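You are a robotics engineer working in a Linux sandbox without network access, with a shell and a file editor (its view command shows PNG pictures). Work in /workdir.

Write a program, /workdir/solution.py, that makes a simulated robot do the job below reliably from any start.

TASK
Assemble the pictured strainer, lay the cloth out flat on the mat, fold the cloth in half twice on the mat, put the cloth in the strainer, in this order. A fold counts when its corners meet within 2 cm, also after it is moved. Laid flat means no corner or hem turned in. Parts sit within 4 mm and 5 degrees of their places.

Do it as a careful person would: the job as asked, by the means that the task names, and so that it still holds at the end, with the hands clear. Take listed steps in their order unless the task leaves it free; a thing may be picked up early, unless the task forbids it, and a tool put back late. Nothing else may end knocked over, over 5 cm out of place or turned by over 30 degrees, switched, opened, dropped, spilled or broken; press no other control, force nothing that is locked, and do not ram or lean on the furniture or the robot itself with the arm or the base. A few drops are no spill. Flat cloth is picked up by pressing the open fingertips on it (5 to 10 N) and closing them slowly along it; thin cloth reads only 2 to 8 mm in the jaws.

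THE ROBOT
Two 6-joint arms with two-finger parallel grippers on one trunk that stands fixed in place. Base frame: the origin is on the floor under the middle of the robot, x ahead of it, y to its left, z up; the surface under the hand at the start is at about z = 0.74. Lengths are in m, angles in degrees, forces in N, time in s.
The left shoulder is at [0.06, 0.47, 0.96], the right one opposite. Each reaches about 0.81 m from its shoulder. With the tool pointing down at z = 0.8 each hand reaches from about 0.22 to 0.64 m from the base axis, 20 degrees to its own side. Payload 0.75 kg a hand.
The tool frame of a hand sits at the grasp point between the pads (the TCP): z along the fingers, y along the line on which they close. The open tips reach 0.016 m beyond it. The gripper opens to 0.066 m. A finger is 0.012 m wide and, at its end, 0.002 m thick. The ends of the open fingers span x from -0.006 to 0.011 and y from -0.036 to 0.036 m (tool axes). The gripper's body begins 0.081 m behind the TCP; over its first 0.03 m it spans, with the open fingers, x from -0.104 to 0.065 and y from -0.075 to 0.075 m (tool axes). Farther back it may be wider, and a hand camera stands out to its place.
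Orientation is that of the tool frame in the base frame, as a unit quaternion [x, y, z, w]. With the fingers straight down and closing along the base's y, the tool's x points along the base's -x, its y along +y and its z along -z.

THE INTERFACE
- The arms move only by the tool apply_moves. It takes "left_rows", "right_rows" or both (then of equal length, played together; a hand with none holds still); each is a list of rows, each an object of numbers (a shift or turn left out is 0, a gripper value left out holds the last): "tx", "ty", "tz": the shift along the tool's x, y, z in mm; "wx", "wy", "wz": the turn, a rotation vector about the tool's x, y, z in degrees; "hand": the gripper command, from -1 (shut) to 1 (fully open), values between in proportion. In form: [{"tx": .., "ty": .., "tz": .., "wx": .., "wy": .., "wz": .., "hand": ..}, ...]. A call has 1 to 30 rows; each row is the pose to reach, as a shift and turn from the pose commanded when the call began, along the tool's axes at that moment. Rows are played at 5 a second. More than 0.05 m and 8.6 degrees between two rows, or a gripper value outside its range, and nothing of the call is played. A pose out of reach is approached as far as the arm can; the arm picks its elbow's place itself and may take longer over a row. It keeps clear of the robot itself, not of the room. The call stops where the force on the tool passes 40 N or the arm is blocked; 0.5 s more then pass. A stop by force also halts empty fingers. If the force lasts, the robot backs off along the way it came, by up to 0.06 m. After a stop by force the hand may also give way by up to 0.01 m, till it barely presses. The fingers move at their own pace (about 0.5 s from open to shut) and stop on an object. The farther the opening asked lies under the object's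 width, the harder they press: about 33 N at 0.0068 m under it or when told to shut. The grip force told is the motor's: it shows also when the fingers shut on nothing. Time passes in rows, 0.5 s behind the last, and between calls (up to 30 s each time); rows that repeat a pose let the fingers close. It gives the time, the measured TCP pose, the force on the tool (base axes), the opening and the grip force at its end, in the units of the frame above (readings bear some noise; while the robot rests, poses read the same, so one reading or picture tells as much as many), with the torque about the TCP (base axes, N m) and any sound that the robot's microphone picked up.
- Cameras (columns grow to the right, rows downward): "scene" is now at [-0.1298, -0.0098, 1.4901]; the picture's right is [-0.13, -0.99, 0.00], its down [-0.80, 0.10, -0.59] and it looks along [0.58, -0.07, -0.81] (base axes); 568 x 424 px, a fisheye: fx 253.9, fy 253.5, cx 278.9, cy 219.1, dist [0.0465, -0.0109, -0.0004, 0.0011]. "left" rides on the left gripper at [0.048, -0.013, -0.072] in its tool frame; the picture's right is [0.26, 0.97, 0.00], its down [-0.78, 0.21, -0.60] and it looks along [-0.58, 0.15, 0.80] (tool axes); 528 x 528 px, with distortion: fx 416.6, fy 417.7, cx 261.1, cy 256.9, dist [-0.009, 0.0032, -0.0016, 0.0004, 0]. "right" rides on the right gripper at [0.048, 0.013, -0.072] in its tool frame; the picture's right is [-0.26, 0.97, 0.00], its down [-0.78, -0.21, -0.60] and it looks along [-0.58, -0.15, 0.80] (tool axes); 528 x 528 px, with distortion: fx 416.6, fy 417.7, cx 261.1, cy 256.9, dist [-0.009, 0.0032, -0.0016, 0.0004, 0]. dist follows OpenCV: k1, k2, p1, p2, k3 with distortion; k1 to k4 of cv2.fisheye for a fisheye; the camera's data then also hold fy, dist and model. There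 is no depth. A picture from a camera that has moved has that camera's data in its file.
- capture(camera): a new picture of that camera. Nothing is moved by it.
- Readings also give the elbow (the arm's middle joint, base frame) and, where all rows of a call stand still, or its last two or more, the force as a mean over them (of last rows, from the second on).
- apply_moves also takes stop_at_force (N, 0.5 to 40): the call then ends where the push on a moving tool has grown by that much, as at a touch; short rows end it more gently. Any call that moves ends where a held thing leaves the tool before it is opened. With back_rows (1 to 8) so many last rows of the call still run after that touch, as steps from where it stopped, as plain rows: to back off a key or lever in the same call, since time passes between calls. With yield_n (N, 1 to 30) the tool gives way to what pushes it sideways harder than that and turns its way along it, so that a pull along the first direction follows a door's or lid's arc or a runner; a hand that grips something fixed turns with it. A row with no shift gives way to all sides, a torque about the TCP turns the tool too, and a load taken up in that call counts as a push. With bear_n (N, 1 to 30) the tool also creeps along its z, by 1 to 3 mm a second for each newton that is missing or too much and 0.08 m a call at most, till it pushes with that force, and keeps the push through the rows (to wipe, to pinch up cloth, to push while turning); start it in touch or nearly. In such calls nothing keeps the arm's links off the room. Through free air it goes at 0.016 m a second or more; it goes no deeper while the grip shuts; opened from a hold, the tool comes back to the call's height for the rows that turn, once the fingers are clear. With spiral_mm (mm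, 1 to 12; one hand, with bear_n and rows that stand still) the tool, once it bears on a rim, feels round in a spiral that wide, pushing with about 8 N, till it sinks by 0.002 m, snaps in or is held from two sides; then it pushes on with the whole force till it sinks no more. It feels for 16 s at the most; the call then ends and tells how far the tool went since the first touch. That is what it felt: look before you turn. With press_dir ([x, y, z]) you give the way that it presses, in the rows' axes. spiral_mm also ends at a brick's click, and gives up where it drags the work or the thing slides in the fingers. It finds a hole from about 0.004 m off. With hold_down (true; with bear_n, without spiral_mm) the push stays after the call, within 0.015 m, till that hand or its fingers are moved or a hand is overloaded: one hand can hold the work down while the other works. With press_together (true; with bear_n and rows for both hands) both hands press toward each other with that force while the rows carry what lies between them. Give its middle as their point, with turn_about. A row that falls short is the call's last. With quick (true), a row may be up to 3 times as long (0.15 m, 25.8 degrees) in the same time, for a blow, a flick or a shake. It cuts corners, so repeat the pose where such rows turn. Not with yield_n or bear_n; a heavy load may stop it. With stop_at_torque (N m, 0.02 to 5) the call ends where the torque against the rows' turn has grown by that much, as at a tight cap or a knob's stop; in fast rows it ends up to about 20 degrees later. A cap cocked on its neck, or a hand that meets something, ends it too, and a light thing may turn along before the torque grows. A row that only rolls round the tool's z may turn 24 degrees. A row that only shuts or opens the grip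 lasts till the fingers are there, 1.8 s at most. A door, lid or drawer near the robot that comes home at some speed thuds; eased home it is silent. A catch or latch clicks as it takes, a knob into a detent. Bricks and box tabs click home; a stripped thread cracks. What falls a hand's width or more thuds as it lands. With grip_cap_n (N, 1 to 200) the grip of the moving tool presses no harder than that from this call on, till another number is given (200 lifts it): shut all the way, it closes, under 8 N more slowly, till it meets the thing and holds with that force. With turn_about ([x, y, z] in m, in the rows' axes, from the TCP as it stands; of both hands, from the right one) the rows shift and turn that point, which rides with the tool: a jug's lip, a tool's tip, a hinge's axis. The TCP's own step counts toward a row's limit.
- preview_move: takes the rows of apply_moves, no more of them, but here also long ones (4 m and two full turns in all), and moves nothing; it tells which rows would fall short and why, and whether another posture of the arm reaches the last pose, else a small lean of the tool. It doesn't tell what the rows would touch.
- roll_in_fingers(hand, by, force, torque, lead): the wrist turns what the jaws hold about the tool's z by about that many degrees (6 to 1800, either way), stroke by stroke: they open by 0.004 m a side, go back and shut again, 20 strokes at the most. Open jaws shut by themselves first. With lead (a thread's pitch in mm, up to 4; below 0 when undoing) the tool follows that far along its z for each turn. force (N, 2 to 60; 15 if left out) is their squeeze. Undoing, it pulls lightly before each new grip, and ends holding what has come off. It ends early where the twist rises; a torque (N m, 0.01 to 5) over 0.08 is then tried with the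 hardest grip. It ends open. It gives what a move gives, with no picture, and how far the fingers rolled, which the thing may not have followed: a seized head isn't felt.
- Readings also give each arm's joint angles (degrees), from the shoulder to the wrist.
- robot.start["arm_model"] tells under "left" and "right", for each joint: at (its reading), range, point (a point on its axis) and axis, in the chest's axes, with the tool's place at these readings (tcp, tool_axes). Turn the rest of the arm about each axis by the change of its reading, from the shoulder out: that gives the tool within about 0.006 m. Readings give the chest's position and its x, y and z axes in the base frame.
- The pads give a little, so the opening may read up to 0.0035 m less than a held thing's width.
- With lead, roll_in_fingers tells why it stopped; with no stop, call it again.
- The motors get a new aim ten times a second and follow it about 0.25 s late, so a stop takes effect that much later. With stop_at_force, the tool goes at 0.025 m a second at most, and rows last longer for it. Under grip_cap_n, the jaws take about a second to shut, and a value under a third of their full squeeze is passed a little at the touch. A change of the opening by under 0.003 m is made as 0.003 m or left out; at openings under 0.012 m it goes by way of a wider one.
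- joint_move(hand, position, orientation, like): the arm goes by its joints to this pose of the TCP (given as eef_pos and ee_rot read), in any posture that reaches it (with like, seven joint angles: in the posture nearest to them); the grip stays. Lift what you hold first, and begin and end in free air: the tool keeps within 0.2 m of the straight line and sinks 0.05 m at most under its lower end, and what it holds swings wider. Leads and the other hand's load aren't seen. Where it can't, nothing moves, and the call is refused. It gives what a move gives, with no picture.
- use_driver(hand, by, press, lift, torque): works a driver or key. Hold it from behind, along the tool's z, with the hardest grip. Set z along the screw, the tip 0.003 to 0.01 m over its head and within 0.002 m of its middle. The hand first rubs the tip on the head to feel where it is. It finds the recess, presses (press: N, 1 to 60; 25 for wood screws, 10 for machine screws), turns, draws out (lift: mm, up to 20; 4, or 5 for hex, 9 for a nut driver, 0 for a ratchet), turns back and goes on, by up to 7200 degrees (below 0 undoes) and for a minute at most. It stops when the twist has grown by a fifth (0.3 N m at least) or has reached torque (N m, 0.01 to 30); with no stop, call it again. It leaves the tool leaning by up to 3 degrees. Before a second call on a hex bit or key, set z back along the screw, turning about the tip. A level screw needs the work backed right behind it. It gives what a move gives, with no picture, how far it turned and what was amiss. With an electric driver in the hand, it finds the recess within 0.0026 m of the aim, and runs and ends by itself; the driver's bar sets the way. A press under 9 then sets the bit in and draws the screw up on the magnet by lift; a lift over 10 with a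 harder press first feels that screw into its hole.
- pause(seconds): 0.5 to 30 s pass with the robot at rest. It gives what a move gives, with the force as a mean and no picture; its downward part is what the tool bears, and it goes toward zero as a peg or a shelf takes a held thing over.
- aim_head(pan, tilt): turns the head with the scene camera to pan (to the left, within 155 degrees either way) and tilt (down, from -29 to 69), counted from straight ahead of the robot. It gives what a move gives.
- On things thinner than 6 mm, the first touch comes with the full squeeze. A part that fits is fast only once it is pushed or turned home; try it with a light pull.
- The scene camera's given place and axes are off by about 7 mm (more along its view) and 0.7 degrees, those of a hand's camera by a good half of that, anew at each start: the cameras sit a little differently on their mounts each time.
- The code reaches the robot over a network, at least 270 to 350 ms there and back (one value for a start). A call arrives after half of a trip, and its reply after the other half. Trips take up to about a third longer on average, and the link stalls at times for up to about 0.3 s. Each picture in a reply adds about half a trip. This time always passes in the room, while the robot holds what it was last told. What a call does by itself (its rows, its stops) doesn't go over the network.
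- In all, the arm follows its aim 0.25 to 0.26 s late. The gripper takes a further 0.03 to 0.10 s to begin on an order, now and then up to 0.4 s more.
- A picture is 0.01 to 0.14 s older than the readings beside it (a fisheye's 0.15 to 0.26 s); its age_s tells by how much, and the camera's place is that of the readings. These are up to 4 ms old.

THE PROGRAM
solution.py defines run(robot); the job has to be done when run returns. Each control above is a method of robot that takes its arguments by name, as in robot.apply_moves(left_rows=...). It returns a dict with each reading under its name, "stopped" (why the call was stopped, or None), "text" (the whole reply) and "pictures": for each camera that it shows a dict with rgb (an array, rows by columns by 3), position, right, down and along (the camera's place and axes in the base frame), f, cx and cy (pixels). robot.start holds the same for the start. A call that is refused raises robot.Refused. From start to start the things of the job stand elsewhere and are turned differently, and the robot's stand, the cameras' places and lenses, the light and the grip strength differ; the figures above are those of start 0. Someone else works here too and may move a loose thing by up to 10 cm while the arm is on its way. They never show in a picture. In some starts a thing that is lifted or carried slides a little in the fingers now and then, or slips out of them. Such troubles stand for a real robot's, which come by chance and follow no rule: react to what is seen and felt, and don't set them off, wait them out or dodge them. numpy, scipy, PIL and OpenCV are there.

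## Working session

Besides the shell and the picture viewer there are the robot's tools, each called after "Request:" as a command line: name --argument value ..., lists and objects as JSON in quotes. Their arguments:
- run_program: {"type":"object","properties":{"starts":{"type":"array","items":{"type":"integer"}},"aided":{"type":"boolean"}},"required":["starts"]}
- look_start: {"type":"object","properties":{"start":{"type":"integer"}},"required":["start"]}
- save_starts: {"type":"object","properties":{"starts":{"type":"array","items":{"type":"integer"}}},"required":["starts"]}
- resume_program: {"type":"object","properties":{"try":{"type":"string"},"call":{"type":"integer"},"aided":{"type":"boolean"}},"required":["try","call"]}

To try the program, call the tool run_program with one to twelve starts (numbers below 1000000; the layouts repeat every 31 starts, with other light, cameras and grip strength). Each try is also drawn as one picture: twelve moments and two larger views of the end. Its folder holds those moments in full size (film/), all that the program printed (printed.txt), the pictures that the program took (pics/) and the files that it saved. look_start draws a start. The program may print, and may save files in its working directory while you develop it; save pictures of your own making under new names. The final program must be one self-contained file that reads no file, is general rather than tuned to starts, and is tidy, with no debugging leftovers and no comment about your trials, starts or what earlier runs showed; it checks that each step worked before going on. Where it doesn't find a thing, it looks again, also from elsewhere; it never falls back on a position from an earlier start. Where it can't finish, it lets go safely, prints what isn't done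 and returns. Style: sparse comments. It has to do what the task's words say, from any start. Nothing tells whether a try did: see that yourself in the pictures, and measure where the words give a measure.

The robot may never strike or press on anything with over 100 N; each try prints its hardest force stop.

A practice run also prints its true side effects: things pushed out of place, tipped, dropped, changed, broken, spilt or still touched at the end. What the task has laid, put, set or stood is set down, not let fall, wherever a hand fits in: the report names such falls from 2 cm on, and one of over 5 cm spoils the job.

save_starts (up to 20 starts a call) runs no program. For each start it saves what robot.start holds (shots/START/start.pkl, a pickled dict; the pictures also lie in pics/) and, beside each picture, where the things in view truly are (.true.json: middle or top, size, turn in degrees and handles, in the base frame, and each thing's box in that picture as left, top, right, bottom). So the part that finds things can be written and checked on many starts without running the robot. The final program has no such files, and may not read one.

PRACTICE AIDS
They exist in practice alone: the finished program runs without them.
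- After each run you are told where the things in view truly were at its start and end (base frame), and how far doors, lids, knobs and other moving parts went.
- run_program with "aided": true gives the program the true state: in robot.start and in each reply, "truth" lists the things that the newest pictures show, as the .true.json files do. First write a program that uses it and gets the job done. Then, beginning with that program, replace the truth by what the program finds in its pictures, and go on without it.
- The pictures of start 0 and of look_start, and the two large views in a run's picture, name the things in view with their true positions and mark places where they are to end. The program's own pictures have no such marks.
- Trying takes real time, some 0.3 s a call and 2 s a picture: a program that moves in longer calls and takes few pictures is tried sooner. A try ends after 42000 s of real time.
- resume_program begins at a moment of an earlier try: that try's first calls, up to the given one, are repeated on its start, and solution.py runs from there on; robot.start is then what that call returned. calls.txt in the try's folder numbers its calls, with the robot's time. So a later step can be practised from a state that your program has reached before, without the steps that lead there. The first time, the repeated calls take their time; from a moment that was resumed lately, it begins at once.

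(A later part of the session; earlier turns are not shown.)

```bash
cd /workdir && cat src/75_spread.py
```

```text
# ---------------------------------------------------------------- laying the cloth flat

AWAY = toward(0)
# Where the fingertips meet, along the hem and inward from a corner, and their opening.
HEM_GRIPS = [(0.014, 0.011, 0.032), (0.014, 0.016, 0.04)]


def landing(end, way, length, drag=0.04):
    """A way for the fingertips that lays hanging cloth down so that it trails behind them."""
    s = np.linspace(0, 1, 8)[:, None]
    path = end - way * (length + drag) * (1 - s) + UP * (length - 0.004) * (1 - 0.25 * s - 0.75 * s ** 2.5)
    return [path[0] + UP * 0.03, *path]


def corner_pinch(corner, along, grip, straight=False):
    """A pinch across that hem of the corner which runs most nearly along the given way; also the hem's direction."""
    inset, depth, opening = grip
    side = np.sign(np.cross(along, corner.inward)[2]) or 1
    hem = along if straight else spin(-45 * side) @ corner.inward
    inward = spin(90 * side) @ hem
    return Pinch(corner.place + hem * inset + inward * depth, heading(inward), opening, slack=45, creep=0.006), hem


def is_square(sight, area, side, stray):
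    """Whether the footprint is a square of at least that area and side, from which the outline strays no farther."""
    if sight.area < area:
        return False
    _, sides, strays = sight.rectangle()
    dbg('square?', sight.area, np.round(sides * 1000), strays)  # DBG
    return sides.min() > side and strays < stray


class Spreading(Handling):
    def __init__(self, rig, mat, sieve):
        super().__init__(rig, mat, sieve)
        # The flat cloth's place: on the mat, and as far as it allows in both arms' reach.
        self.place = self.middle + [-0.012, np.clip(-0.4 * self.middle[1], -0.02, 0.01), 0]

    def over_edge(self, end, length, low):
        """A landing that draws the hanging cloth up over the table's near edge, which unrolls its hem."""
        marks = (0.02, length + 0.04), (-0.08, length + 0.025), (-0.08, low), (0.01, low)
        return [at([self.middle[0] - MAT_HALF + x, end[1]], TABLE + z) for x, z in marks] + [end]

    def lay(self, routes, way, style):
        """Follow the routes down to the mat and let go there."""
        if not self.carry(routes, step=0.018, lean=np.cross(-way, UP) * style.lean):
            return False
        self.release(style, way)
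        return True

    def line(self, middle, width):
        return {arm: middle + [0, arm.side * width / 2, 0] for arm in self.rig.arms}

    def through(self, points):
        return self.carry({arm: [p] for arm, p in points.items()})

    def stretch(self, width):
        """Part the hands over the mat till the cloth just holds them back; returns how far apart they are then, or None if it is lost."""
        rig, high, lags = self.rig, at([0.45, self.place[1] + 0.015], 1.01), []
        for wanted in np.arange(min(width, 0.39) - 0.012, 0.4, 0.012):
            if not self.through(self.line(high, wanted)):
                return None
            width = tips(rig.left.tool())[1] - tips(rig.right.tool())[1]
            lags.append(wanted - width)
            if len(lags) > 2 and lags[-1] > min(np.min(lags[1:]), 0.003) + 0.0045:
                break
        dbg('stretched', width, dbg_widths(self)); dbg_cloth('taut', self)  # DBG
        return width - 0.002

    def laying_path(self, width, gathered, away):
        length = min(SIDE - gathered, SIDE ** 2 / (width + 0.025))
        end = self.place + [0, max(0, self.middle[1] - 0.145 + width / 2 - self.place[1]), 0.008]
        if away:
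            return self.over_edge(end + AWAY * (SIDE / 2 - gathered), SIDE - gathered, SIDE - gathered - 0.035)
        return landing(end - AWAY * (SIDE / 2 - gathered + 0.013), -AWAY, length)

    def lay_out(self, width, gathered, away, style):
        """Lay the cloth that hangs between the hands down, away from the robot or toward it."""
        if width is None:
            return False
        first, *path = [self.line(p, width) for p in self.laying_path(width, gathered, away)]
        if not self.through(first):
            return False
        self.rig.rest(0.8)
        dbg_cloth('curtain', self); dbg(dbg_widths(self))  # DBG
        return self.lay({arm: [points[arm] for points in path] for arm in self.rig.arms}, AWAY if away else -AWAY, style)

    # ------------------------------------------------------------ from a heap

    def take_corner(self, corners, top_layer):
        """Pinch the first corner in reach, with the left hand if it gets there. Returns the arm that holds it."""
        depth, opening, most = (0.018, 0.026, 0.0032) if top_layer else (0.015, 0.042, FULL_OPEN)
        for arm, corner in itertools.product(self.rig.arms, corners):
            pinches = {arm: Pinch(corner.place + corner.inward * depth, heading(corner.inward) + 90, opening, slack=45)}
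            cost, poses = self.choose(pinches)
            if cost < 8:
                dbg('CORNER', arm.name, corner.place, corner.doubt, 'off', dbg_off(self, corner.place), cost, top_layer)  # DBG
                return arm if self.pinch(pinches, poses, tries=2, most=most) else None
        raise Failed('no corner of the cloth is in reach')

    def hang(self, arm, point, roll):
        """Lift the held cloth clear of the table and bring it to point, with the wrist at that angle."""
        T = arm.tool(arm.goal)
        here, inward = tips(T), unit(at(point - tips(T), 0))
        swing = arm.bearing(point) + roll - arm.bearing(here) - wrap(heading(-upright(T)[1][:, 0]) - arm.bearing(here))
        self.rig.park(self.rig.other(arm))
        route = [here + inward * 0.03 + UP * 0.11, at(here + inward * 0.11, 1.09), point]
        return self.carry({arm: route}, {arm: np.array([0, 0.6, 1]) * swing})

    @staticmethod
    def second_pinches(sight, held):
        """Costs and pinches for the right hand: on a corner next to the held one, or on a hem by the farthest."""
        farthest = norm(sight.outline - held).max()
        for corner in sight.corners:
            distance = norm(corner.place - held)
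            if distance > max(farthest - 0.015, SIDE):
                for hem in sight.legs(corner):
                    length = min(norm(hem - corner.place), 0.11)
                    spot = corner.place + unit(hem - corner.place) * max(length - 0.02, 0.02)
                    inward = sight.inward(spot, 0.015)
                    yield (corner.doubt + abs(corner.angle - 90) / 30 + 3 - 30 * length,
                           Pinch(spot + inward * 0.011, heading(inward), 0.032, slack=30, creep=0.006))
            elif distance > 0.19:
                yield 2 * corner.doubt - 1, corner_pinch(corner, unit(held - corner.place), HEM_GRIPS[0])[0]

    def trail(self):
        """The left hand draws the hanging cloth down along the mat. Returns the right hand's pinch on it."""
        rig, start = self.rig, np.array([0.42, min(self.middle[1], -0.01), 1.13])
        end = at(start + [0, 0.36, 0], MAT_TOP + 0.02)
        for roll, limit in ((-30, 4), (60, 5), (15, np.inf)):
            if not self.hang(rig.left, start, roll):
                return None
            rig.rest(1)
            if not self.carry({rig.left: [start + [0, 0.02, -0.04], end]}, step=0.02):
                return None
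            sight = self.look(end - [0.02, 0.26, 0], 0.17)
            dbg_cloth('kite', self)  # DBG
            for cost, pinch in sorted(self.second_pinches(sight, end), key=lambda option: option[0]) if sight.found else []:
                dbg('tip', cost, pinch.spot[:2], 'off', dbg_off(self, pinch.spot), norm(pinch.spot - end))  # DBG
                if cost > limit:
                    break
                poses = self.choose({rig.right: pinch})[1]
                if poses:
                    return {rig.right: pinch}, poses
        return None

    def open_out(self, corners, top_layer):
        """Hang the cloth from a corner, take it with the other hand as well, and lay it out."""
        rig, arm = self.rig, self.take_corner(corners, top_layer)
        if arm is rig.right:
            return (self.hang(arm, np.array([0.36, self.middle[1] - 0.06, 1.1]), 0)
                    and self.carry({arm: [at([0.34, 0.13], MAT_TOP + 0.02)]}, step=0.02))
        second = arm and self.trail()
        if not second or not self.pinch(*second, tries=2):
            return False
        points = self.held_at()
        width = norm(points[rig.left] - points[rig.right]) - 0.01
        return self.through({arm: p + UP * 0.05 for arm, p in points.items()}) and self.lay_out(self.stretch(width), 0.02, False, SWEEP)

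    # ------------------------------------------------------------ by two corners

    def pair_job(self, sight, a, b, grip):
        """The cost of lifting the cloth by the corners a (left hand) and b and laying it on the mat, and a function that does so."""
        rig, along, straight = self.rig, unit(b.place - a.place), sight.off_hem(a, b) < 0.04
        (left, left_hem), (right, right_hem) = corner_pinch(a, along, grip, straight), corner_pinch(b, -along, grip, straight)
        pinches, middle, apart = {rig.left: left, rig.right: right}, (left.spot + right.spot) / 2, left.spot - right.spot
        swing, gathered = wrap(90 - heading(apart)), grip[1] + grip[2] / 2
        width = np.clip(norm(b.place - a.place), 0.262, 0.272) - 2 * grip[0] + 0.003
        inward = unit(sight.points.mean(0) - middle)
        near = (spin(swing) @ inward)[0] > 0
        path = self.laying_path(width, gathered, True)
        lifts = [middle + inward * 0.01 + UP * 0.04, at(middle + inward * 0.04, 0.87), at(middle * 0.6 + path[0] * 0.4, 0.96),
                 at(middle * 0.3 + path[0] * 0.7, 1.02)]
        shares = np.array([0, 0, 0.5] + [1] * (len(path) + 1))
        slack = max(min(norm(apart), width) - 0.017, 0.15)
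        widths = [norm(apart) - 0.004] + [slack] * 3 + [width] * len(path)
        routes = {arm: [p + spin(swing * s) @ unit(apart) * arm.side * w / 2 for p, s, w in zip(lifts + path, shares, widths)] for arm in rig.arms}
        turns = {arm: (swing + wrap(heading(-apart) - heading(hem))) * shares for arm, hem in zip(rig.arms, (left_hem, -right_hem))}
        cost, poses = self.choose(pinches, routes, turns)

        def job():
            return (self.pinch(pinches, poses) and self.carry(part(routes, 0, 1)) and self.carry(part(routes, 1, 4), part(turns, 1, 4))
                    and self.lay_out(width if straight else self.stretch(slack + 0.01), gathered, True, PLAIN if near else LOW))

        dbg('hem', cost, [dbg_off(self, c.place) for c in (a, b)], [dbg_ids(self, c.place)[0] for c in (a, b)], straight, 'near' if near else 'far')  # DBG
        return cost + abs(swing) / 60 + 3 * near, job

    def lay_by_corners(self, sight, pairs, grip):
        best = np.inf, None
        for doubt, a, b in pairs:
            for left, right in ((a, b), (b, a)):
                if doubt + 1 < best[0] and left.place[1] > right.place[1] - 0.08:
                    cost, job = self.pair_job(sight, left, right, grip)
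                    best = min(best, (doubt + cost / 3, job), key=lambda option: option[0])
        if best[1] is None:
            raise Failed('no two corners of the cloth are in reach')
        return best[1]()

    # ------------------------------------------------------------ truing

    def square_up(self, sight, diagonal):
        """Press the corners of a diagonal down, and stretch it if it is the shorter one."""
        quad = sight.quad()
        lengths = norm(quad[:2] - quad[2:])
        near, far = sight.rectangle()[0][[diagonal, diagonal + 2]]
        short = (lengths[1 - diagonal] - lengths[diagonal]) / 2
        pull, outward = short + 0.007 if short > 0.003 else 0, unit(near - far)
        dbg('diagonal', diagonal, short, pull)  # DBG
        strokes = [Pinch(near + outward * (pull - 0.016), heading(outward), 0, pull, slack=90, press=4),
                   Pinch(far + outward * 0.016, heading(-outward), 0, slack=90, press=5)]
        return self.smooth(dict(zip(self.rig.arms, strokes[::-1] if diagonal else strokes)), 0.008)

    def draw_on_mat(self, sight):
        """Draw the flat cloth to its place by the two corners that lead."""
        quad = sight.quad()
        middle = quad.mean(0)
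        leading = sorted(sorted(quad, key=lambda p: (middle - p) @ (self.place - middle))[:2], key=lambda p: -p[1])
        spots = {arm: p + unit(middle - p) * 0.05 for arm, p in zip(self.rig.arms, leading)}
        swing = -wrap(heading(quad[3] + quad[2] - quad[1] - quad[0]), 90)
        return self.draw(spots, np.linspace(middle, self.place, 4), np.linspace(0, swing, 4))

    def on_mat(self, sight):
        dbg('on mat', square_distance(self.mat, sight.quad()).max() - MAT_HALF)  # DBG
        return square_distance(self.mat, sight.quad()).max() < MAT_HALF + 0.006

    def true_up(self, sight):
        """Bring a cloth that lies nearly flat onto the mat, press its corners down and make it square. Returns the new sight."""
        pressed = False
        for _ in range(5):
            quad = sight.quad()
            lengths = norm(quad[:2] - quad[2:])
            if not self.on_mat(sight) and self.attempt(self.draw_on_mat, sight):
                pass
            elif pressed and np.ptp(lengths) < 0.006:
                break
            else:
                for diagonal in np.argsort(-lengths)[int(pressed):]:
                    self.attempt(self.square_up, sight, diagonal)
                pressed = True
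            sight = self.find(sight.middle)
            dbg_cloth('SQUARED', self)  # DBG
            if not is_square(sight, 0.97, 0.245, 0.022):
                break
        return sight

    def spread(self, sight, loose=None):
        """Lay the cloth flat on the mat, and return the sight of it. A folded cloth is first taken by the corner nearest to loose."""
        pair_tries = fruitless = truings = 0
        for _ in range(24):
            dbg_cloth('STATE', self); dbg('area', sight.area)  # DBG
            if is_square(sight, 0.99, 0.25, 0.019):
                sight, ease, truings = self.true_up(sight), min(truings, 3) / 3, truings + 1
                if is_square(sight, 1.02 - 0.025 * ease, 0.262 - 0.006 * ease, 0.012 + 0.002 * ease) and self.on_mat(sight):
                    return sight
            pairs = [pair for pair in sight.pairs() if pair[0] < (9 if sight.area > 0.7 else 7)][:3]
            if loose is None and pairs and sight.area > 0.33 and abs(sight.middle[1]) < 0.25 and pair_tries < (6 if sight.area > 0.7 else 2):
                done = self.attempt(self.lay_by_corners, sight, pairs, HEM_GRIPS[pair_tries // 2 % 2])
                pair_tries += 1 if done else 2
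            else:
                skip = fruitless % max(1, min(3, len(sight.corners)))
                corners = sight.corners[skip:] + sight.corners[:skip] if loose is None else sorted(sight.corners, key=lambda c: norm(c.place - loose))
                done = self.attempt(self.open_out, corners, loose is not None)
                pair_tries, fruitless, loose = 0, fruitless + 1, None
            sight = self.find(self.place if done else sight.middle)
            fruitless *= sight.area < 0.62
        raise Failed('the cloth could not be laid flat')
```

```bash
cd /workdir && cat src/78_fold.py
```

```text
# ---------------------------------------------------------------- folding and stowing the cloth

PLEAT = 0.015
# Layers are clamped between the fingers, BITE deep, where they overhang the mat's near edge and leave a gap above the table.
BITE = 0.022
OVERHANG = 0.033
TWO_LAYERS, FOUR_LAYERS = 0.002, 0.003
# The lower fingertip's way: how far in from the cloth's rim, how high above the table, and the share of the full opening.
WAY_UNDER = [(-0.04, 0.13, 1), (-0.036, 0.008, 1), (-0.02, 0.0025, 1), (-0.008, 0.0008, 1), (0.01, 0.0008, 1),
             (BITE + 0.008, 0.003, 1), (BITE, 0.003, 1)]
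WAY_SHUT = [(BITE, 0.003 + 0.01 * s, 1 - s) for s in (0.25, 0.5, 0.7, 0.85, 1)]
# Lean, pitch and skew of a hand that reaches in from its side.
ATTITUDES = np.array(list(itertools.product(range(10, 61, 5), range(-20, 41, 5), range(-30, 41, 5))), float)
STRIP_HEADING, CORNER_HEADING = 6, -147


def sideways(arm, point, roll, lean, pitch, skew):
    """The pose of a hand that reaches in from its side, with the fingers above each other, rolled over away from the robot."""
    R = spin(-arm.side * skew) @ tool_down(0, lean, -90 * arm.side) @ turn(-UP * arm.side * np.radians(roll)) @ turn([0, np.radians(pitch), 0])
    return pose(point - R[:, 2] * TIP, R)


def is_folded(sight, times, ease):
    """Whether the footprint is that of the cloth folded once or twice with its edges together, give or take ease."""
    if not sight.found:
        return False
    _, sides, stray = sight.rectangle()
    dbg('folded?', times, sight.area, np.round(sides * 1000), stray)  # DBG
    short, long = np.sort(sides).reshape(2, 2)
    if times == 1:
        return np.abs(short - 0.1375).max() < 0.0095 + ease and np.abs(long - 0.276).max() < 0.014 + ease and stray < 0.0155 + ease
    return np.abs(sides - 0.1405).max() < 0.0125 + ease and stray < 0.0135 + ease


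class Laundry(Spreading):
    def __init__(self, rig, mat, sieve):
        super().__init__(rig, mat, sieve)
        # The strip lies as far from the strainer as the right hand reaches.
        y = self.middle[1]
        self.strip_y = y + max(-0.03 - 0.22 * y, -0.055) + (spin(STRIP_HEADING) @ [SIDE / 2, SIDE / 4, 0])[1]
        # Where the free corners of the folded cloth were left.
        self.loose = None
        self.last_seen = None

    def see(self, place, radius):
        self.last_seen = self.find(place, radius)
        dbg_layers('seen', self)  # DBG
        return self.last_seen

    def find_strainer(self):
        rig, known = self.rig, self.sieve
        for lean in (-18, 0):
            views = rig.look_at(rig.right, known[:3, 3] + UP * 0.036, 0, lean, 0.38, -0.2)
            seen = find_sieve(views, known[:3, 3], known[2, 3]) if views else None
            if seen is not None:
                dbg('strainer', mm(difference(seen, known)))  # DBG
                self.note_strainer(pose(seen[:3, 3], spin(wrap(heading(seen[:, 0]) - heading(known[:, 0]), 90)) @ known[:3, :3]))
                return True
        return False

    def edge_x(self, y):
        return apply(self.mat, [-MAT_HALF, y - self.middle[1], 0])[0]

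    # ------------------------------------------------------------ clamping

    def clamp_route(self, arm, near, far):
        """Poses that slide the lower finger under the rim from near to far and bring the other down on it; also the hand's skew."""
        rim = near + (far - near) * (self.edge_x(near[1]) - 0.008 - near[0]) / (far - near)[0]
        for lean, skew in itertools.product((55, 50, 45, 40), range(0, 26, 5)):
            across = spin(-arm.side * skew) @ [0, -arm.side * np.cos(np.radians(lean)), np.sin(np.radians(lean))]
            poses = [sideways(arm, at(rim, TABLE + z) - self.mat[:3, 1] * arm.side * inward + across * (share * FULL_OPEN / 2 + 0.002), 0, lean, 0, skew)
                     for inward, z, share in WAY_UNDER + WAY_SHUT]
            if all(arm.reach(T, margin=2) is not None and self.crowding(T) < 0.9 for T in poses):
                dbg('clamp', arm.name, lean, skew, tips(poses[-1]))  # DBG
                return poses, skew
        raise Failed('the hands do not reach the mat\'s edge')

    def creep(self, routes):
        """Follow the routes in short moves, taking out after each what the joints have lagged."""
        paths = self.rig.lines(routes, 0.0075)
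        for i in range(len(next(iter(paths.values())))):
            if not self.rig.play(part(paths, i, i + 1), stop_at_force=25):
                return False
            dbg('creep', [(mm(difference(arm.tool(), arm.tool(arm.goal)))[:3].tolist(), dbg_lower_tip(arm)) for arm in paths])  # DBG
            for arm in paths:
                arm.bias = arm.bias + 0.7 * np.clip(arm.goal - arm.q, -0.02, 0.02)
        return True

    def squeeze(self, routes, marks):
        paths = self.rig.lines(routes, 0.05)
        shares = np.interp(np.linspace(0, len(marks) - 1, len(next(iter(paths.values())))), range(len(marks)), [mark[2] for mark in marks])
        return self.rig.play(paths, dict.fromkeys(paths, shares * FULL_OPEN))

    def clamp(self, routes, least):
        """Clamp the cloth's rims. If a hand reads less than all layers, the hands let go and back out again."""
        rig, arms, under = self.rig, list(routes), len(WAY_UNDER)
        if len(arms) == 1:
            rig.park(rig.other(*arms))
        rig.go(stage(routes, 0))
        for lift in (0, 0.001, 0.002):
            rig.follow(part(routes, 1, 2), 0.02)
            rig.settle(arms, 0.0015, 0.7, 2)
            if self.creep({arm: [shifted(T, UP * lift) for T in route[2:under]] for arm, route in routes.items()}):
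                dbg_layers('under', self); DBG['pics_on'] and rig.look(arms[0])  # DBG
                self.squeeze(part(routes, under), WAY_SHUT)
                dbg_layers('clamped', self); DBG['pics_on'] and rig.look(arms[0])  # DBG
                if not rig.stopped and min(arm.width for arm in arms) > least:
                    rig.holding = arms
                    return True
                self.squeeze({arm: route[-2:under - 2:-1] for arm, route in routes.items()}, WAY_SHUT[-2::-1] + WAY_UNDER[-1:])
                break
        rig.follow({arm: route[2::-1] for arm, route in routes.items()}, 0.012)
        dbg_layers('backed out', self)  # DBG
        return False

    def unclamp(self, routes):
        """Open a little on the way to the first poses, draw the fingers out to the second, and rise through the rest."""
        rig = self.rig
        dbg_layers('laid', self); DBG['pics_on'] and rig.look(list(routes)[0])  # DBG
        rig.holding = []
        paths = rig.lines(part(routes, 0, 1), 0.003)
        rig.play(paths, {arm: np.linspace(0, 0.016, len(path) + 1)[1:] for arm, path in paths.items()})
        dbg_layers('opened', self)  # DBG
        rig.follow(part(routes, 1, 2), 0.008)
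        dbg_layers('left', self)  # DBG
        rig.follow(part(routes, 2), 0.018)
        dbg_layers('released', self)  # DBG

    # ------------------------------------------------------------ first fold

    def fold_once(self, sight, strip):
        """Lift the cloth by a pleat in each hand, so that both halves hang, and lay it down with the fold away from the robot."""
        rig, quad = self.rig, sight.rectangle()[0]
        ends = (quad[0] + quad[3]) / 2, (quad[1] + quad[2]) / 2
        along, middle = unit(ends[0] - ends[1]), quad.mean(0)
        pinches = {arm: Pinch(end - along * arm.side * 0.025, heading(along) + 90, 0.04) for arm, end in zip(rig.arms, ends)}
        end = strip + AWAY * (SIDE / 4 - PLEAT) + UP * 0.009
        path = self.over_edge(end - AWAY * 0.07 + UP * 0.034, SIDE / 2 - PLEAT, 0.085) + [end]
        path = [middle + UP * 0.04, *np.linspace(at(middle, path[0][2]), path[0], 4), *path[1:]]
        swings = np.clip((np.arange(len(path)) - 1) / 3, 0, 1) * wrap(90 - heading(along))
        routes = {arm: [p + spin(s) @ (pinch.spot - middle) for p, s in zip(path, swings)] for arm, pinch in pinches.items()}
        turns = dict.fromkeys(pinches, swings)
        poses = self.choose(pinches, routes, turns)[1]
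        if not poses:
            raise Failed('the hands do not reach across the cloth')
        dbg_mark(self, quad)  # DBG
        if not (self.pinch(pinches, poses) and self.carry(part(routes, 0, 2), step=0.018) and self.carry(part(routes, 2, 5), part(turns, 2, 5), 0.018)):
            return False
        rig.rest(0.8)
        dbg_layers('lifted', self)  # DBG
        return self.lay(part(routes, 5), AWAY, SWEEP)

    # ------------------------------------------------------------ second fold

    def strip_errors(self, quad):
        """How far the strip must be shifted and turned to lie along x, with the fold to the right and its near end over the mat's edge."""
        middle = quad.mean(0)
        lengthwise = max(quad[0] + quad[3] - quad[1] - quad[2], quad[2] + quad[3] - quad[0] - quad[1], key=norm) / 2
        swing = (STRIP_HEADING - heading(lengthwise) + 135) % 180 - 135
        return at([self.edge_x(self.strip_y) - OVERHANG + norm(lengthwise) / 2, self.strip_y] - middle[:2], 0), swing

    def turn_strip(self, sight):
        quad = sight.quad()
        middle, (shift, swing) = quad.mean(0), self.strip_errors(quad)
        along = toward(STRIP_HEADING - swing)
        offset = along * 0.075 + spin(-90) @ along * 0.025
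        inside = AWAY * 0.035 * min(1, abs(swing) / 45)
        count = int(abs(swing) / 15) + 2
        middles = np.r_[np.linspace(middle, middle + shift + inside, count), [middle + shift + inside / 2, middle + shift]]
        dbg('turn strip', mm(shift), swing)  # DBG
        return self.draw({self.rig.left: middle + offset, self.rig.right: middle - offset}, middles, np.r_[np.linspace(0, swing, count), swing, swing])

    def rolling_route(self, arm, points, rolls, leans, skews, joints):
        """Poses through the points, as near to the wanted attitudes as the arm and the strainer allow."""
        poses, attitude = [], np.array([leans[0], 0, skews[0]])
        for point, roll, lean, skew in zip(points, rolls, leans, skews):
            costs = np.abs(ATTITUDES - [lean, 0, skew]).sum(1) + ((ATTITUDES - attitude) ** 2).sum(1) / 25
            for attitude in ATTITUDES[np.argsort(costs)[:700]]:
                T = sideways(arm, point, roll, *attitude)
                q = arm.reach(T, margin=2) if self.crowding(T) < 0.7 else None
                if q is not None and q[4] > 0.3 and np.abs(q - joints).max() < 1.3:
                    break
            else:
                dbg('no side pose', arm.name, point, roll)  # DBG
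                return None
            dbg('side', arm.name, point, int(roll), attitude, np.degrees(q).round()) if os.environ.get('LEGS') else None  # DBG
            poses, joints = poses + [T], q
        return poses

    def turnover(self, arm, start, skew, near, far):
        """Poses that take the clamped corner at near over onto the one at far, and then the hand away."""
        first, along = tips(start), unit(far - near)
        last = at(first + along * ((far + near - 2 * first) @ along + 0.002), MAT_TOP + 0.016)
        s = np.array([0.08, 0.18, 0.3, 0.42, 0.54, 0.66, 0.78, 0.9, 1])
        arc = first + (last - first) * s[:, None] + np.sin(np.pi * s)[:, None] * UP * 0.095
        away = last + [(0, arm.side * y, z) for y, z in ((-0.003, 0.005), (BITE + 0.004, 0.006), (BITE + 0.01, 0.03), (BITE + 0.01, 0.07), (BITE + 0.01, 0.11))]
        for roll in (180, 165, 150):
            rolls = roll * np.r_[s + 0.08 * np.sin(2 * np.pi * s), 1, 1, 0.9, 0.8, 0.7]
            leans, skews = [60] * 7 + [55, 50, 50, 50, 45, 40, 35], np.r_[skew + (5 - skew) * s, [5] * 5]
            route = self.rolling_route(arm, np.r_[arc, away], rolls, leans, skews, arm.reach(start, margin=0))
            if route:
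                dbg('turnover', arm.name, roll)  # DBG
                return route
        raise Failed('the hands do not reach across the cloth')

    def fold_again(self, sight, least):
        """Clamp the strip's near corners and lay them on its far ones."""
        rig, quad = self.rig, sight.quad()
        clamps, routes = {}, {}
        for arm, rim in zip(rig.arms, (quad[[0, 3]], quad[[1, 2]])):
            clamps[arm], skew = self.clamp_route(arm, *rim)
            routes[arm] = self.turnover(arm, clamps[arm][-1], skew, *rim)
        if not (self.clamp(clamps, least) and rig.follow(part(routes, 0, -5), 0.014)):
            return False
        rig.settle(rig.arms, 0.002, 1, 2)
        self.unclamp(part(routes, -5))
        return True

    def pat(self, sight):
        """Press the stack of free corners down."""
        quad = sight.quad()
        outward = unit(quad[3] - quad.mean(0))
        return self.smooth({self.rig.left: Pinch(quad[3] - outward * 0.02, heading(outward), 0, slack=90, press=5)}, 0.013)

    def fold_twice(self, sight, ease):
        """Returns the sight of the folded cloth, or None if it has to be laid flat again."""
        strip = self.place - AWAY * 0.03
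        done = self.attempt(self.fold_once, sight, strip)
        sight = self.see(strip, 0.17 if done else 0.19)
        self.loose = sight.quad()[0] if done else None
        tolerance = 1
        for _ in range(7):
            if not is_folded(sight, 1, ease):
                break
            shift, swing = self.strip_errors(sight.quad())
            dbg('strip errors', mm(shift), swing)  # DBG
            if max(abs(shift[0]) / 0.006, abs(shift[1]) / 0.012, abs(swing) / 4) < tolerance:
                done, tolerance = self.attempt(self.fold_again, sight, TWO_LAYERS - ease / 20), 0.5
                sight = self.see(sight.middle + AWAY * 0.068, 0.12) if done else self.see(sight.middle, 0.17)
            else:
                self.attempt(self.turn_strip, sight)
                sight, tolerance = self.see(sight.middle + shift, 0.17), max(tolerance, 0.75) + 0.25
            self.loose, ease = sight.quad()[3], max(ease, 0.003)
        if sight.area > 0.36:
            return None
        self.attempt(self.pat, sight)
        return self.see(sight.middle, 0.12)

    # ------------------------------------------------------------ stowing

    def sliding_route(self, arm, spot, place, swing, yaw):
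        """Cost and poses that draw the open fingertips from the spot to the place, turning them by swing."""
        poses, cost, lean, joints = [], 0, 0, None
        for share in np.linspace(0, 1, 3 + int(abs(swing) / 25)):
            for lean in sorted(range(-28, 29, 4), key=lambda a: abs(a) + 0.5 * abs(a - lean)):
                T = standing(at(spot + (place - spot) * share ** 2, MAT_TOP + 0.004), tool_down(yaw + swing * share, lean), 0)
                q = arm.reach(T, margin=3)
                if q is not None and (joints is None or np.abs(q - joints).max() < 1) and self.crowding(T) < 0.5:
                    break
            else:
                return np.inf, arm, None
            poses, cost, joints = poses + [T], cost + abs(lean), q
        return cost, arm, poses

    def slide(self, spot, place, swing):
        options = (self.sliding_route(arm, spot, place, swing, yaw) for arm in self.rig.arms for yaw in range(0, 360, 20))
        for cost, arm, poses in sorted(options, key=lambda option: option[0]):
            if poses and self.way_up({arm: poses[0]}) and self.way_up({arm: poses[-1]}):
                dbg('slide', arm.name, cost, spot, place, swing)  # DBG
                return self.drag({arm: poses}, FULL_OPEN)
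        raise Failed('the hands do not reach across the cloth')

    def lift_into_sieve(self, sight, least):
        """Clamp the stack of free corners, and lay the cloth that hangs from it into the sieve."""
        rig, arm, way = self.rig, self.rig.right, toward(-135 + wrap(heading(self.sieve[:, 0]), 90))
        clamp = self.clamp_route(arm, *sight.quad()[1:3])[0]
        first = tips(clamp[-1])
        path = landing(self.sieve[:3, 3] + way * 0.068 + UP * (MESH_HEIGHT + 0.016), way, 0.165, 0.015)
        points = [first + [0.005, 0.005, 0.03], first + [0.03, 0.03, 0.12], at(first + [0.06, 0.04, 0], path[0][2]), path[0] + UP * 0.02, *path[1:]]
        points += [path[-1] + (0, y, z) for y, z in ((0.002, 0.004), (-BITE - 0.002, 0.016), (-BITE - 0.008, 0.04), (-BITE - 0.008, 0.11))]
        routes = self.plan({arm: clamp[-1]}, {arm: points}, None, np.cross(toward(90), UP) * 35)[1]
        if not routes:
            raise Failed('the hand does not reach into the strainer')
        dbg('leans', [int(norm(upright(T)[0])) for T in routes[arm]])  # DBG
        if not (self.clamp({arm: clamp}, least) and rig.follow(part(routes, 0, 4), 0.018)):
            return False
        rig.rest(0.8)
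        dbg_layers('hung', self); DBG['pics_on'] and rig.look()  # DBG
        if not (self.has_cloth() and rig.follow(part(routes, 4, -4), 0.016) and self.has_cloth()):
            return False
        self.unclamp(part(routes, -4))
        return True

    def stow(self, sight, ease):
        """Turn the folded cloth's free corners out over the mat's edge and lift it by them into the sieve. True if it was let go there."""
        for _ in range(7):
            quad = sight.quad()
            middle, self.loose = quad.mean(0), min(quad, key=lambda p: norm(p - self.loose))
            if not is_folded(sight, 2, ease):
                return False
            swing = (CORNER_HEADING - heading(self.loose - middle) + 160) % 360 - 160
            y, ease = self.middle[1] + 0.035, max(ease, 0.003)
            corner = spin(swing) @ (self.loose - middle)
            place = at([self.edge_x(y) - OVERHANG - 0.005 - corner[0], y], MAT_TOP)
            dbg('packet errors', mm(place - middle), swing)  # DBG
            if abs(swing) < 7 and abs(self.loose[0] - (place + corner)[0]) < 0.007 and abs(place[1] - middle[1]) < 0.02:
                if self.attempt(self.lift_into_sieve, sight, FOUR_LAYERS - ease / 20):
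                    return True
                place = middle
            elif self.attempt(self.slide, middle, place, swing):
                self.loose = place + corner
            sight = self.see(place, 0.12)
        return False

    def lies_in_sieve(self, ease):
        sight = self.see(self.sieve[:3, 3], 0.12)
        dbg('in sieve', square_distance(self.sieve, sight.outline).max(), is_folded(sight, 2, ease))  # DBG
        return True  # DBG
        return square_distance(self.sieve, sight.outline).max() < 0.108 and is_folded(sight, 2, ease + 0.004)
```

```bash
cd /workdir && ls exp state; cat exp/e13.py exp/e2.py; cat dry8.py; cat sumr.py; cat pp.py sp.py
```

```text
exp:
common.py
e1.py
e10.py
e11.py
e12.py
e13.py
e2.py
e3.py
e4.py
e5.py
e6.py
e7.py
e8.py
e9.py
edge.py
mat.py
mat_032.py
mat_033.py
p1.py
r1.py
r2.py
r3.py
r4.py
two.py
zed.py

state:
0.pkl
1.pkl
10.pkl
11.pkl
2.pkl
3.pkl
4.pkl
5.pkl
6.pkl
7.pkl
8.pkl
9.pkl


def clear_sieve(rig, mat):
    work = Assembly(rig, mat)
    for _ in range(2):
        t = truth('strain sieve')[0]
        sieve = pose(at(apply(mat, np.array(t['top']) - truth('mat')[0]['top']), TABLE), spin(wrap(t['yaw'], 90)))
        held = work.take_sieve(rig.left, sieve, 180)
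        if held is not None:
            place = pose([0.37, 0.545, TABLE], sieve[:3, :3])
            rig.move(rig.left, *(T @ inverse(held) for T in (shifted(sieve, UP * 0.01), shifted(place, UP * 0.01), place)), step=0.03)
            work.let_go(rig.left, 0.026)
            return
        rig.look(rig.left)


def cloth_trials(robot, rig, mat, sieve, s, limit):
    work = Laundry(rig, mat, sieve)
    sight = None
    DBG.update(limit=limit, hems=s)

    def attempt(step, *a):
        if DBG['t'] > limit + 300:
            raise Overtime
        try:
            done = step(sight, *a)
        except Failed as e:
            dbg('TROUBLE', e); done = False
        if rig.holding:
            work.put_down()
        return done

    def report(tag, done, radius):
        sight = work.find(work.folded, radius if done else 0.19)
        q, sides, stray = sight.rectangle()
        dbg_cloth(tag, work, DBG['pairs'] or []); dbg('shape', done, sight.area, np.round(sides * 1000), stray)
        return sight

    for t in range(6):
        k = s + 5 * t
        VARIANT.update(variant(k))
        dbg('VARIANT', s, t, VARIANT)
        sight = work.spread(sight)
        dbg_cloth('FLAT', work)
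        for n in range(4):
            quad = sight.quad()
            lengths = norm(quad[:2] - quad[2:])
            if n and abs(lengths[0] - lengths[1]) < 0.006:
                break
            for corners in np.argsort(-lengths)[1 if n else 0:]:
                attempt(work.square_up, corners)
            sight = work.find(sight.middle)
            dbg_cloth('SQUARED', work); work.lies_flat(sight)
        done = attempt(work.fold_once)
        sight = report('FOLD1', done, 0.17)
        if done and sight.area < 0.62:
            done = attempt(work.fold_again)
            sight = report('FOLD2', done, 0.14)
            if done and sight.area < 0.36:
                attempt(work.pat, 3)
                sight = report('PATTED', done, 0.14)
                y = mat[1, 3] + 0.035
                for n in range(3):
                    c, quad = true_corners(mat), sight.quad()
                    if norm(c[:, None] - c[None]).max() > 0.045 or DBG['t'] > limit + 200:
                        break
                    corner = np.argmin(norm(quad - c.mean(0)))
                    DBG['zed'][2] = rig.right
                    pleat = n == 2
                    work.folded = at([0.37 if pleat else mat[0, 3] - MAT_HALF - 0.024 + 0.068, y], MAT_TOP)
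                    for again in range(3):
                        attempt(work.bring, corner, 135 if pleat else -135, work.folded)
                        sight = report('BROUGHT', True, 0.14)
                        corner, quad = 0 if pleat else 1, sight.quad()
                        if pleat or abs(quad[1, 0] - work.folded[0] + 0.068) < 0.008:
                            break
                    work.folded = at([0.39, y - 0.06], MAT_TOP)
                    if pleat:
                        VARIANT.update(way=-135)
                        done = attempt(work.stow, work.folded, corner)
                    else:
                        done = attempt(work.stow_clamped, work.folded)
                    sight = report('MOVED', done, 0.14)
                return


def variant(k):
    return dict(turn=k // 2 % 2, clear=(0.0008, 0.0013)[k % 2], drag=(3, 5)[k // 2 % 2], carry=(40, 25)[k % 2])


def run(robot):
    rig, mat, sieve = restore(robot)
    try:
        rig.take(robot.aim_head(pan=0, tilt=45))
        rig.park()
        clear_sieve(rig, mat)
        cloth_trials(robot, rig, mat, sieve, which(robot), LIMIT)
    except Overtime:
        dbg('OVERTIME')
    except Exception as e:
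        dbg('FAILED', e, traceback.format_exc()); print('FAILED', e)


LIMIT = 450


def run(robot):
    rig = Rig(robot)
    mat = calibrate(rig)
    try:
        assemble(rig, mat)
    except Failed as e:
        dbg('FAILED', e, traceback.format_exc()); print('FAILED', e)
    rig.look()
from dry3 import *
mys=[float(a) for a in sys.argv[1:] if a[-1].isdigit() and a[0] in '-0'] or (-0.05,0,0.05,0.1); names=[a for a in sys.argv[1:] if a[0].isalpha()]
for my in mys:
    w=setup(my); p=w.place; nxt=[None]; m.Sight=lambda *a,**k:nxt[0]
    def corner(k):
        def f():
            way=np.array([0,1.,0]); sd=np.cross(m.UP,way); tip=np.array([0.42,min(my,-.01)+k,0])
            nxt[0]=made([q[:2] for q in(tip,tip+(way+sd)*.08,tip+way*.3,tip+(way-sd)*.08)])
            w.look(np.array([0.6,my+0.33,0.74])); return w.open_out(made([(0.68,my+0.38),(0.58,my+0.39),(0.55,my+0.3),(0.57,my+0.25),(0.6,my+0.23),(0.66,my+0.27)]).corners,False)
        return f
    def hem(poly,k=0):
        s=made(poly); w.look(s.middle); return w.lay_by_corners(s,[q for q in s.pairs() if not k or (q[1].place+q[2].place)[0]*k>2*k*s.middle[0]+.1][:3],m.HEM_GRIPS[0])
    def sq(k):
        def f():
            q=np.array(rect(p,.135,.135,2)); q[2:,1]+=0.02*(1-2*k); w.look(p); return w.square_up(made(q),k)
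        return f
    strip=p-m.AWAY*.03
    s0=made(rect(strip,.069,.137,1)); shift,swing=w.strip_errors(s0.quad()); c=strip+shift
    s1=lambda d=(0,0,0),a=0:made(rect(c+d,.137,.069,m.STRIP_HEADING+a))
    pk=lambda c,a:made(rect(c,.069,.069,a)); c2=c+m.toward(m.STRIP_HEADING)*.068
    c3=m.at([w.edge_x(my+.035)-.038+.0814,my+.035],m.MAT_TOP)
    steps=dict(corner=corner(0),tri=lambda:hem([(0.30,my+0.2),(0.30,my-0.12),(0.385,my-0.173),(0.53,my+0.057)]),far=lambda:hem(rect(p,.135,.135),1),near=lambda:hem(rect(p,.135,.135),-1),
        sq0=sq(0),sq1=sq(1),
        **{f'onmat_{i}':(lambda d=d:(w.look(p),w.draw_on_mat(made(rect(p+d,.136,.136,4))))[1]) for i,d in enumerate([(-.04,0,0),(0,.04,0),(0,-.04,0),(.04,0,0)])},
        one=lambda:(w.look(p),w.fold_once(made(rect(p,.136,.136,2)),strip))[1],
        turn=lambda:(w.look(strip,.17),w.turn_strip(s0))[1],
        turn_2=lambda:(w.look(strip,.17),w.turn_strip(made(rect(strip+[.012,.01,0],.069,.137,-4))))[1],
        turn_3=lambda:(w.look(strip,.17),w.turn_strip(made(rect(strip-[.012,.01,0],.069,.137,5))))[1],
        turn_b=lambda:(w.look(c,.17),w.turn_strip(s1((.012,0,0),6)))[1],
        two=lambda:(w.look(c,.17),w.fold_again(s1(),.002))[1],
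        two_l=lambda:(w.look(c,.17),w.fold_again(s1((.005,.011,0),3.5),.002))[1],
        two_r=lambda:(w.look(c,.17),w.fold_again(s1((-.005,-.011,0),-3.5),.002))[1],
        two_r2=lambda:(w.look(c,.17),w.fold_again(s1((-.005,-.011,0),3.5),.002))[1],
        two_back=lambda:(w.look(c,.17),w.fold_again(s1(),.004))[1],
        pat=lambda:(w.look(c2,.12),w.pat(pk(c2,6)))[1],
        slide=lambda:(w.look(c2,.12),w.slide(c2,c3,162))[1],slide_b=lambda:(w.look(c3,.12),w.slide(c3+[.01,0,0],c3,8))[1],
        stow=lambda:(w.look(c3,.12),w.lift_into_sieve(pk(c3,-12),.003))[1],stow_l=lambda:(w.look(c3,.12),w.lift_into_sieve(pk(c3+[0,.019,0],-6),.003))[1],
        stow_r=lambda:(w.look(c3,.12),w.lift_into_sieve(pk(c3-[0,.019,0],-18),.003))[1],
        look=lambda:w.look(w.sieve[:3,3],.12) and True)
    for name,f in steps.items():
        if names and name not in names and name.split('_')[0] not in names: continue
        TAUT[0]=0.33; rows[0]=0; worst.clear(); t=time.time(); m.dbg('=====',my,name)
        try: r=f()
        except m.Failed as e: r='FAILED '+str(e); m.dbg(traceback.format_exc()); w.rig.holding=[]
        if w.rig.holding: w.put_down()
        print(my,name,r if isinstance(r,(bool,str)) else '-','rows',rows[0],'cpu %.1f'%(time.time()-t),{k:round(float(v),3) for k,v in worst.items()},flush=True)
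"""sumr.py RUN [starts]: one line per cloth step"""
import sys,glob,re
import numpy as np
def detail(x):
    if float(x.split()[2])<0.75: return ''
    c=np.array(eval(re.search(r'(\[\[.*?\]\])',x)[1]),float); c=c[np.argsort((np.degrees(np.arctan2(*(c-c.mean(0))[:,1::-1].T))-90)%360)]
    n=np.linalg.norm; return ' [z %s sides %s shear %.1f]'%(' '.join('%d'%z for z in c[:,2]),' '.join('%d'%s for s in n(c-np.roll(c,-1,0),axis=1)),np.degrees((n(c[0]-c[2])-n(c[1]-c[3]))/382))
run=sys.argv[1]
ds=[f'runs/{run}_start{s}' for s in sys.argv[2:]] or sorted(glob.glob(f'runs/{run}_start*'),key=lambda d:int(d.split('start')[1]))
for d in ds:
    L=open(d+'/dbg.txt').read().split('\n'); line=''
    print('==',d)
    for l in L:
        m=re.match(r'\[(\d+) (\d+)s p(\d+)\] (.*)',l)
        if not m: continue
        n,t,p,x=m.groups(); w=x.split()
        if w[0]=='STATE':
            if line: print(line)
            line=f"{n}/p{p} open {w[2]}"+detail(x)
        elif w[0]=='CORNER': line+=f" C{w[1][0]} off{w[-2]}"
        elif w[0]=='HEM': line+=f" H{w[1]}R{w[2]}"
        elif w[0]=='chosen': line+=' '+w[1]+'-'+w[2]
        elif w[0]=='hem': line+=' (%s %s %s)'%(w[1][:4],w[2][:3],re.search(r'\[(\d+, \d+)\]',x)[1])
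        elif w[0]=='pinched': line+=' P'+'/'.join(str(round(float(v)*1000,1)) for v in re.findall(r"', ([\d.e-]+),",x))
        elif w[0]=='kite': line+=f" kite{w[2]}"
        elif w[0]=='tip': line+=' tip'+re.search(r'off (\d+) ([\d.]{3,4})',x)[0][3:]
        elif w[0]=='stretched': line+=f' str{w[1][:5]}>{w[2][:5]}'
        elif w[0]=='STEP': line+=' '+w[2][0]
        elif w[0]=='STOPPED': line+=' STOP:'+('arm' if 'other arm' in x else 'slip' if 'left the tool' in x else x[8:60])
        elif w[0] in('TROUBLE','NO'): line+=' !'+x[8:40]
        elif w[0]=='diagonal': line+=f' D{w[1]} {float(w[2])*1000:.0f}>{float(w[3])*1000:.0f}'
        elif w[0]=='smooth' and w[1]=='False': line+=' unreachable'
        elif w[0]=='SQUARED': print(line); line=f'{n}/p{p} '+x[:17]+detail(x)
        elif w[0] in('FLAT','FOLD1','FOLD2','STOWED','MOVED','PATTED'): print(line); line=f'{n}/p{p} '+(x[:14] if w[0]=='FLAT' else re.sub(r'(most \d+).*',r'\1',x)+' z'+str([c[2] for c in eval(re.findall(r'(\[\[[-\d, \[\]]*\]\])',x)[-1])]))
    print(line)
"""pp.py cols scale RUN_startN:p,p ... : montage of my p-numbered pictures -> v/a.png (hand pictures turned upright with -r)"""
import sys,glob,cv2,numpy as np
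rot='-r' in sys.argv; a=[x for x in sys.argv[1:] if x!='-r']; cols,scale=int(a[0]),float(a[1]); ims=[]
for spec in a[2:]:
    run,ps=spec.split(':'); fs=[f for f in sorted(glob.glob(f'runs/{run}/pics/*.png')) if not f.split('/')[-1].startswith('000')]
    for p in ps.split(','):
        im=cv2.imread(fs[int(p)-1])
        if 'scene' in fs[int(p)-1]: im=cv2.resize(im[110:320,175:385],(528,528),interpolation=cv2.INTER_CUBIC)
        elif rot: im=np.ascontiguousarray(im[::-1,::-1])
        im=cv2.resize(im,None,fx=scale,fy=scale,interpolation=cv2.INTER_AREA); cv2.putText(im,f"{run.split('start')[1]}:p{p}",(4,16),0,0.55,(0,255,255),2); ims.append(im)
while len(ims)%cols: ims.append(ims[0]*0)
cv2.imwrite('v/a.png',np.vstack([np.hstack(ims[i:i+cols]) for i in range(0,len(ims),cols)]))
"""sp.py cols scale half RUN:p,p ... : plan views of the sights that end with these pictures, true corners marked with their height"""
import sv,sys,cv2,numpy as np
from mont import mont
m=sv.m; ims=[]; half=float(sys.argv[3])
for spec in sys.argv[4:]:
    run,idx=spec.split(':'); mat,get,S=sv.load(run)
    for p in map(int,idx.split(',')):
        i,vs,centre,c=[s for s in S if s[0]<=p][-1]
        views=[get(j) for j in vs]
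        plan=m.Plan(m.at((c.max(0)+c.min(0))/2,m.MAT_TOP),half,half,0.0007); im=np.ascontiguousarray(sv.mosaic(views,plan)[::-1,::-1])
        for k,q in enumerate(c):
            u=tuple(plan.shape[0]-1-int(x) for x in np.round(plan.cell(q))[::-1])
            cv2.circle(im,u,3,(255,0,0),-1); cv2.putText(im,str(int(1000*(q[2]-m.MAT_TOP))),tuple(np.add(u,4)),0,0.7,(255,0,0),2)
        cv2.putText(im,f'{run[4:].replace("start","s")} p{i}',(4,20),0,0.7,(0,0,255),2); ims.append(im)
mont(ims,'/workdir/v/a.png',int(sys.argv[1]),float(sys.argv[2]))
```

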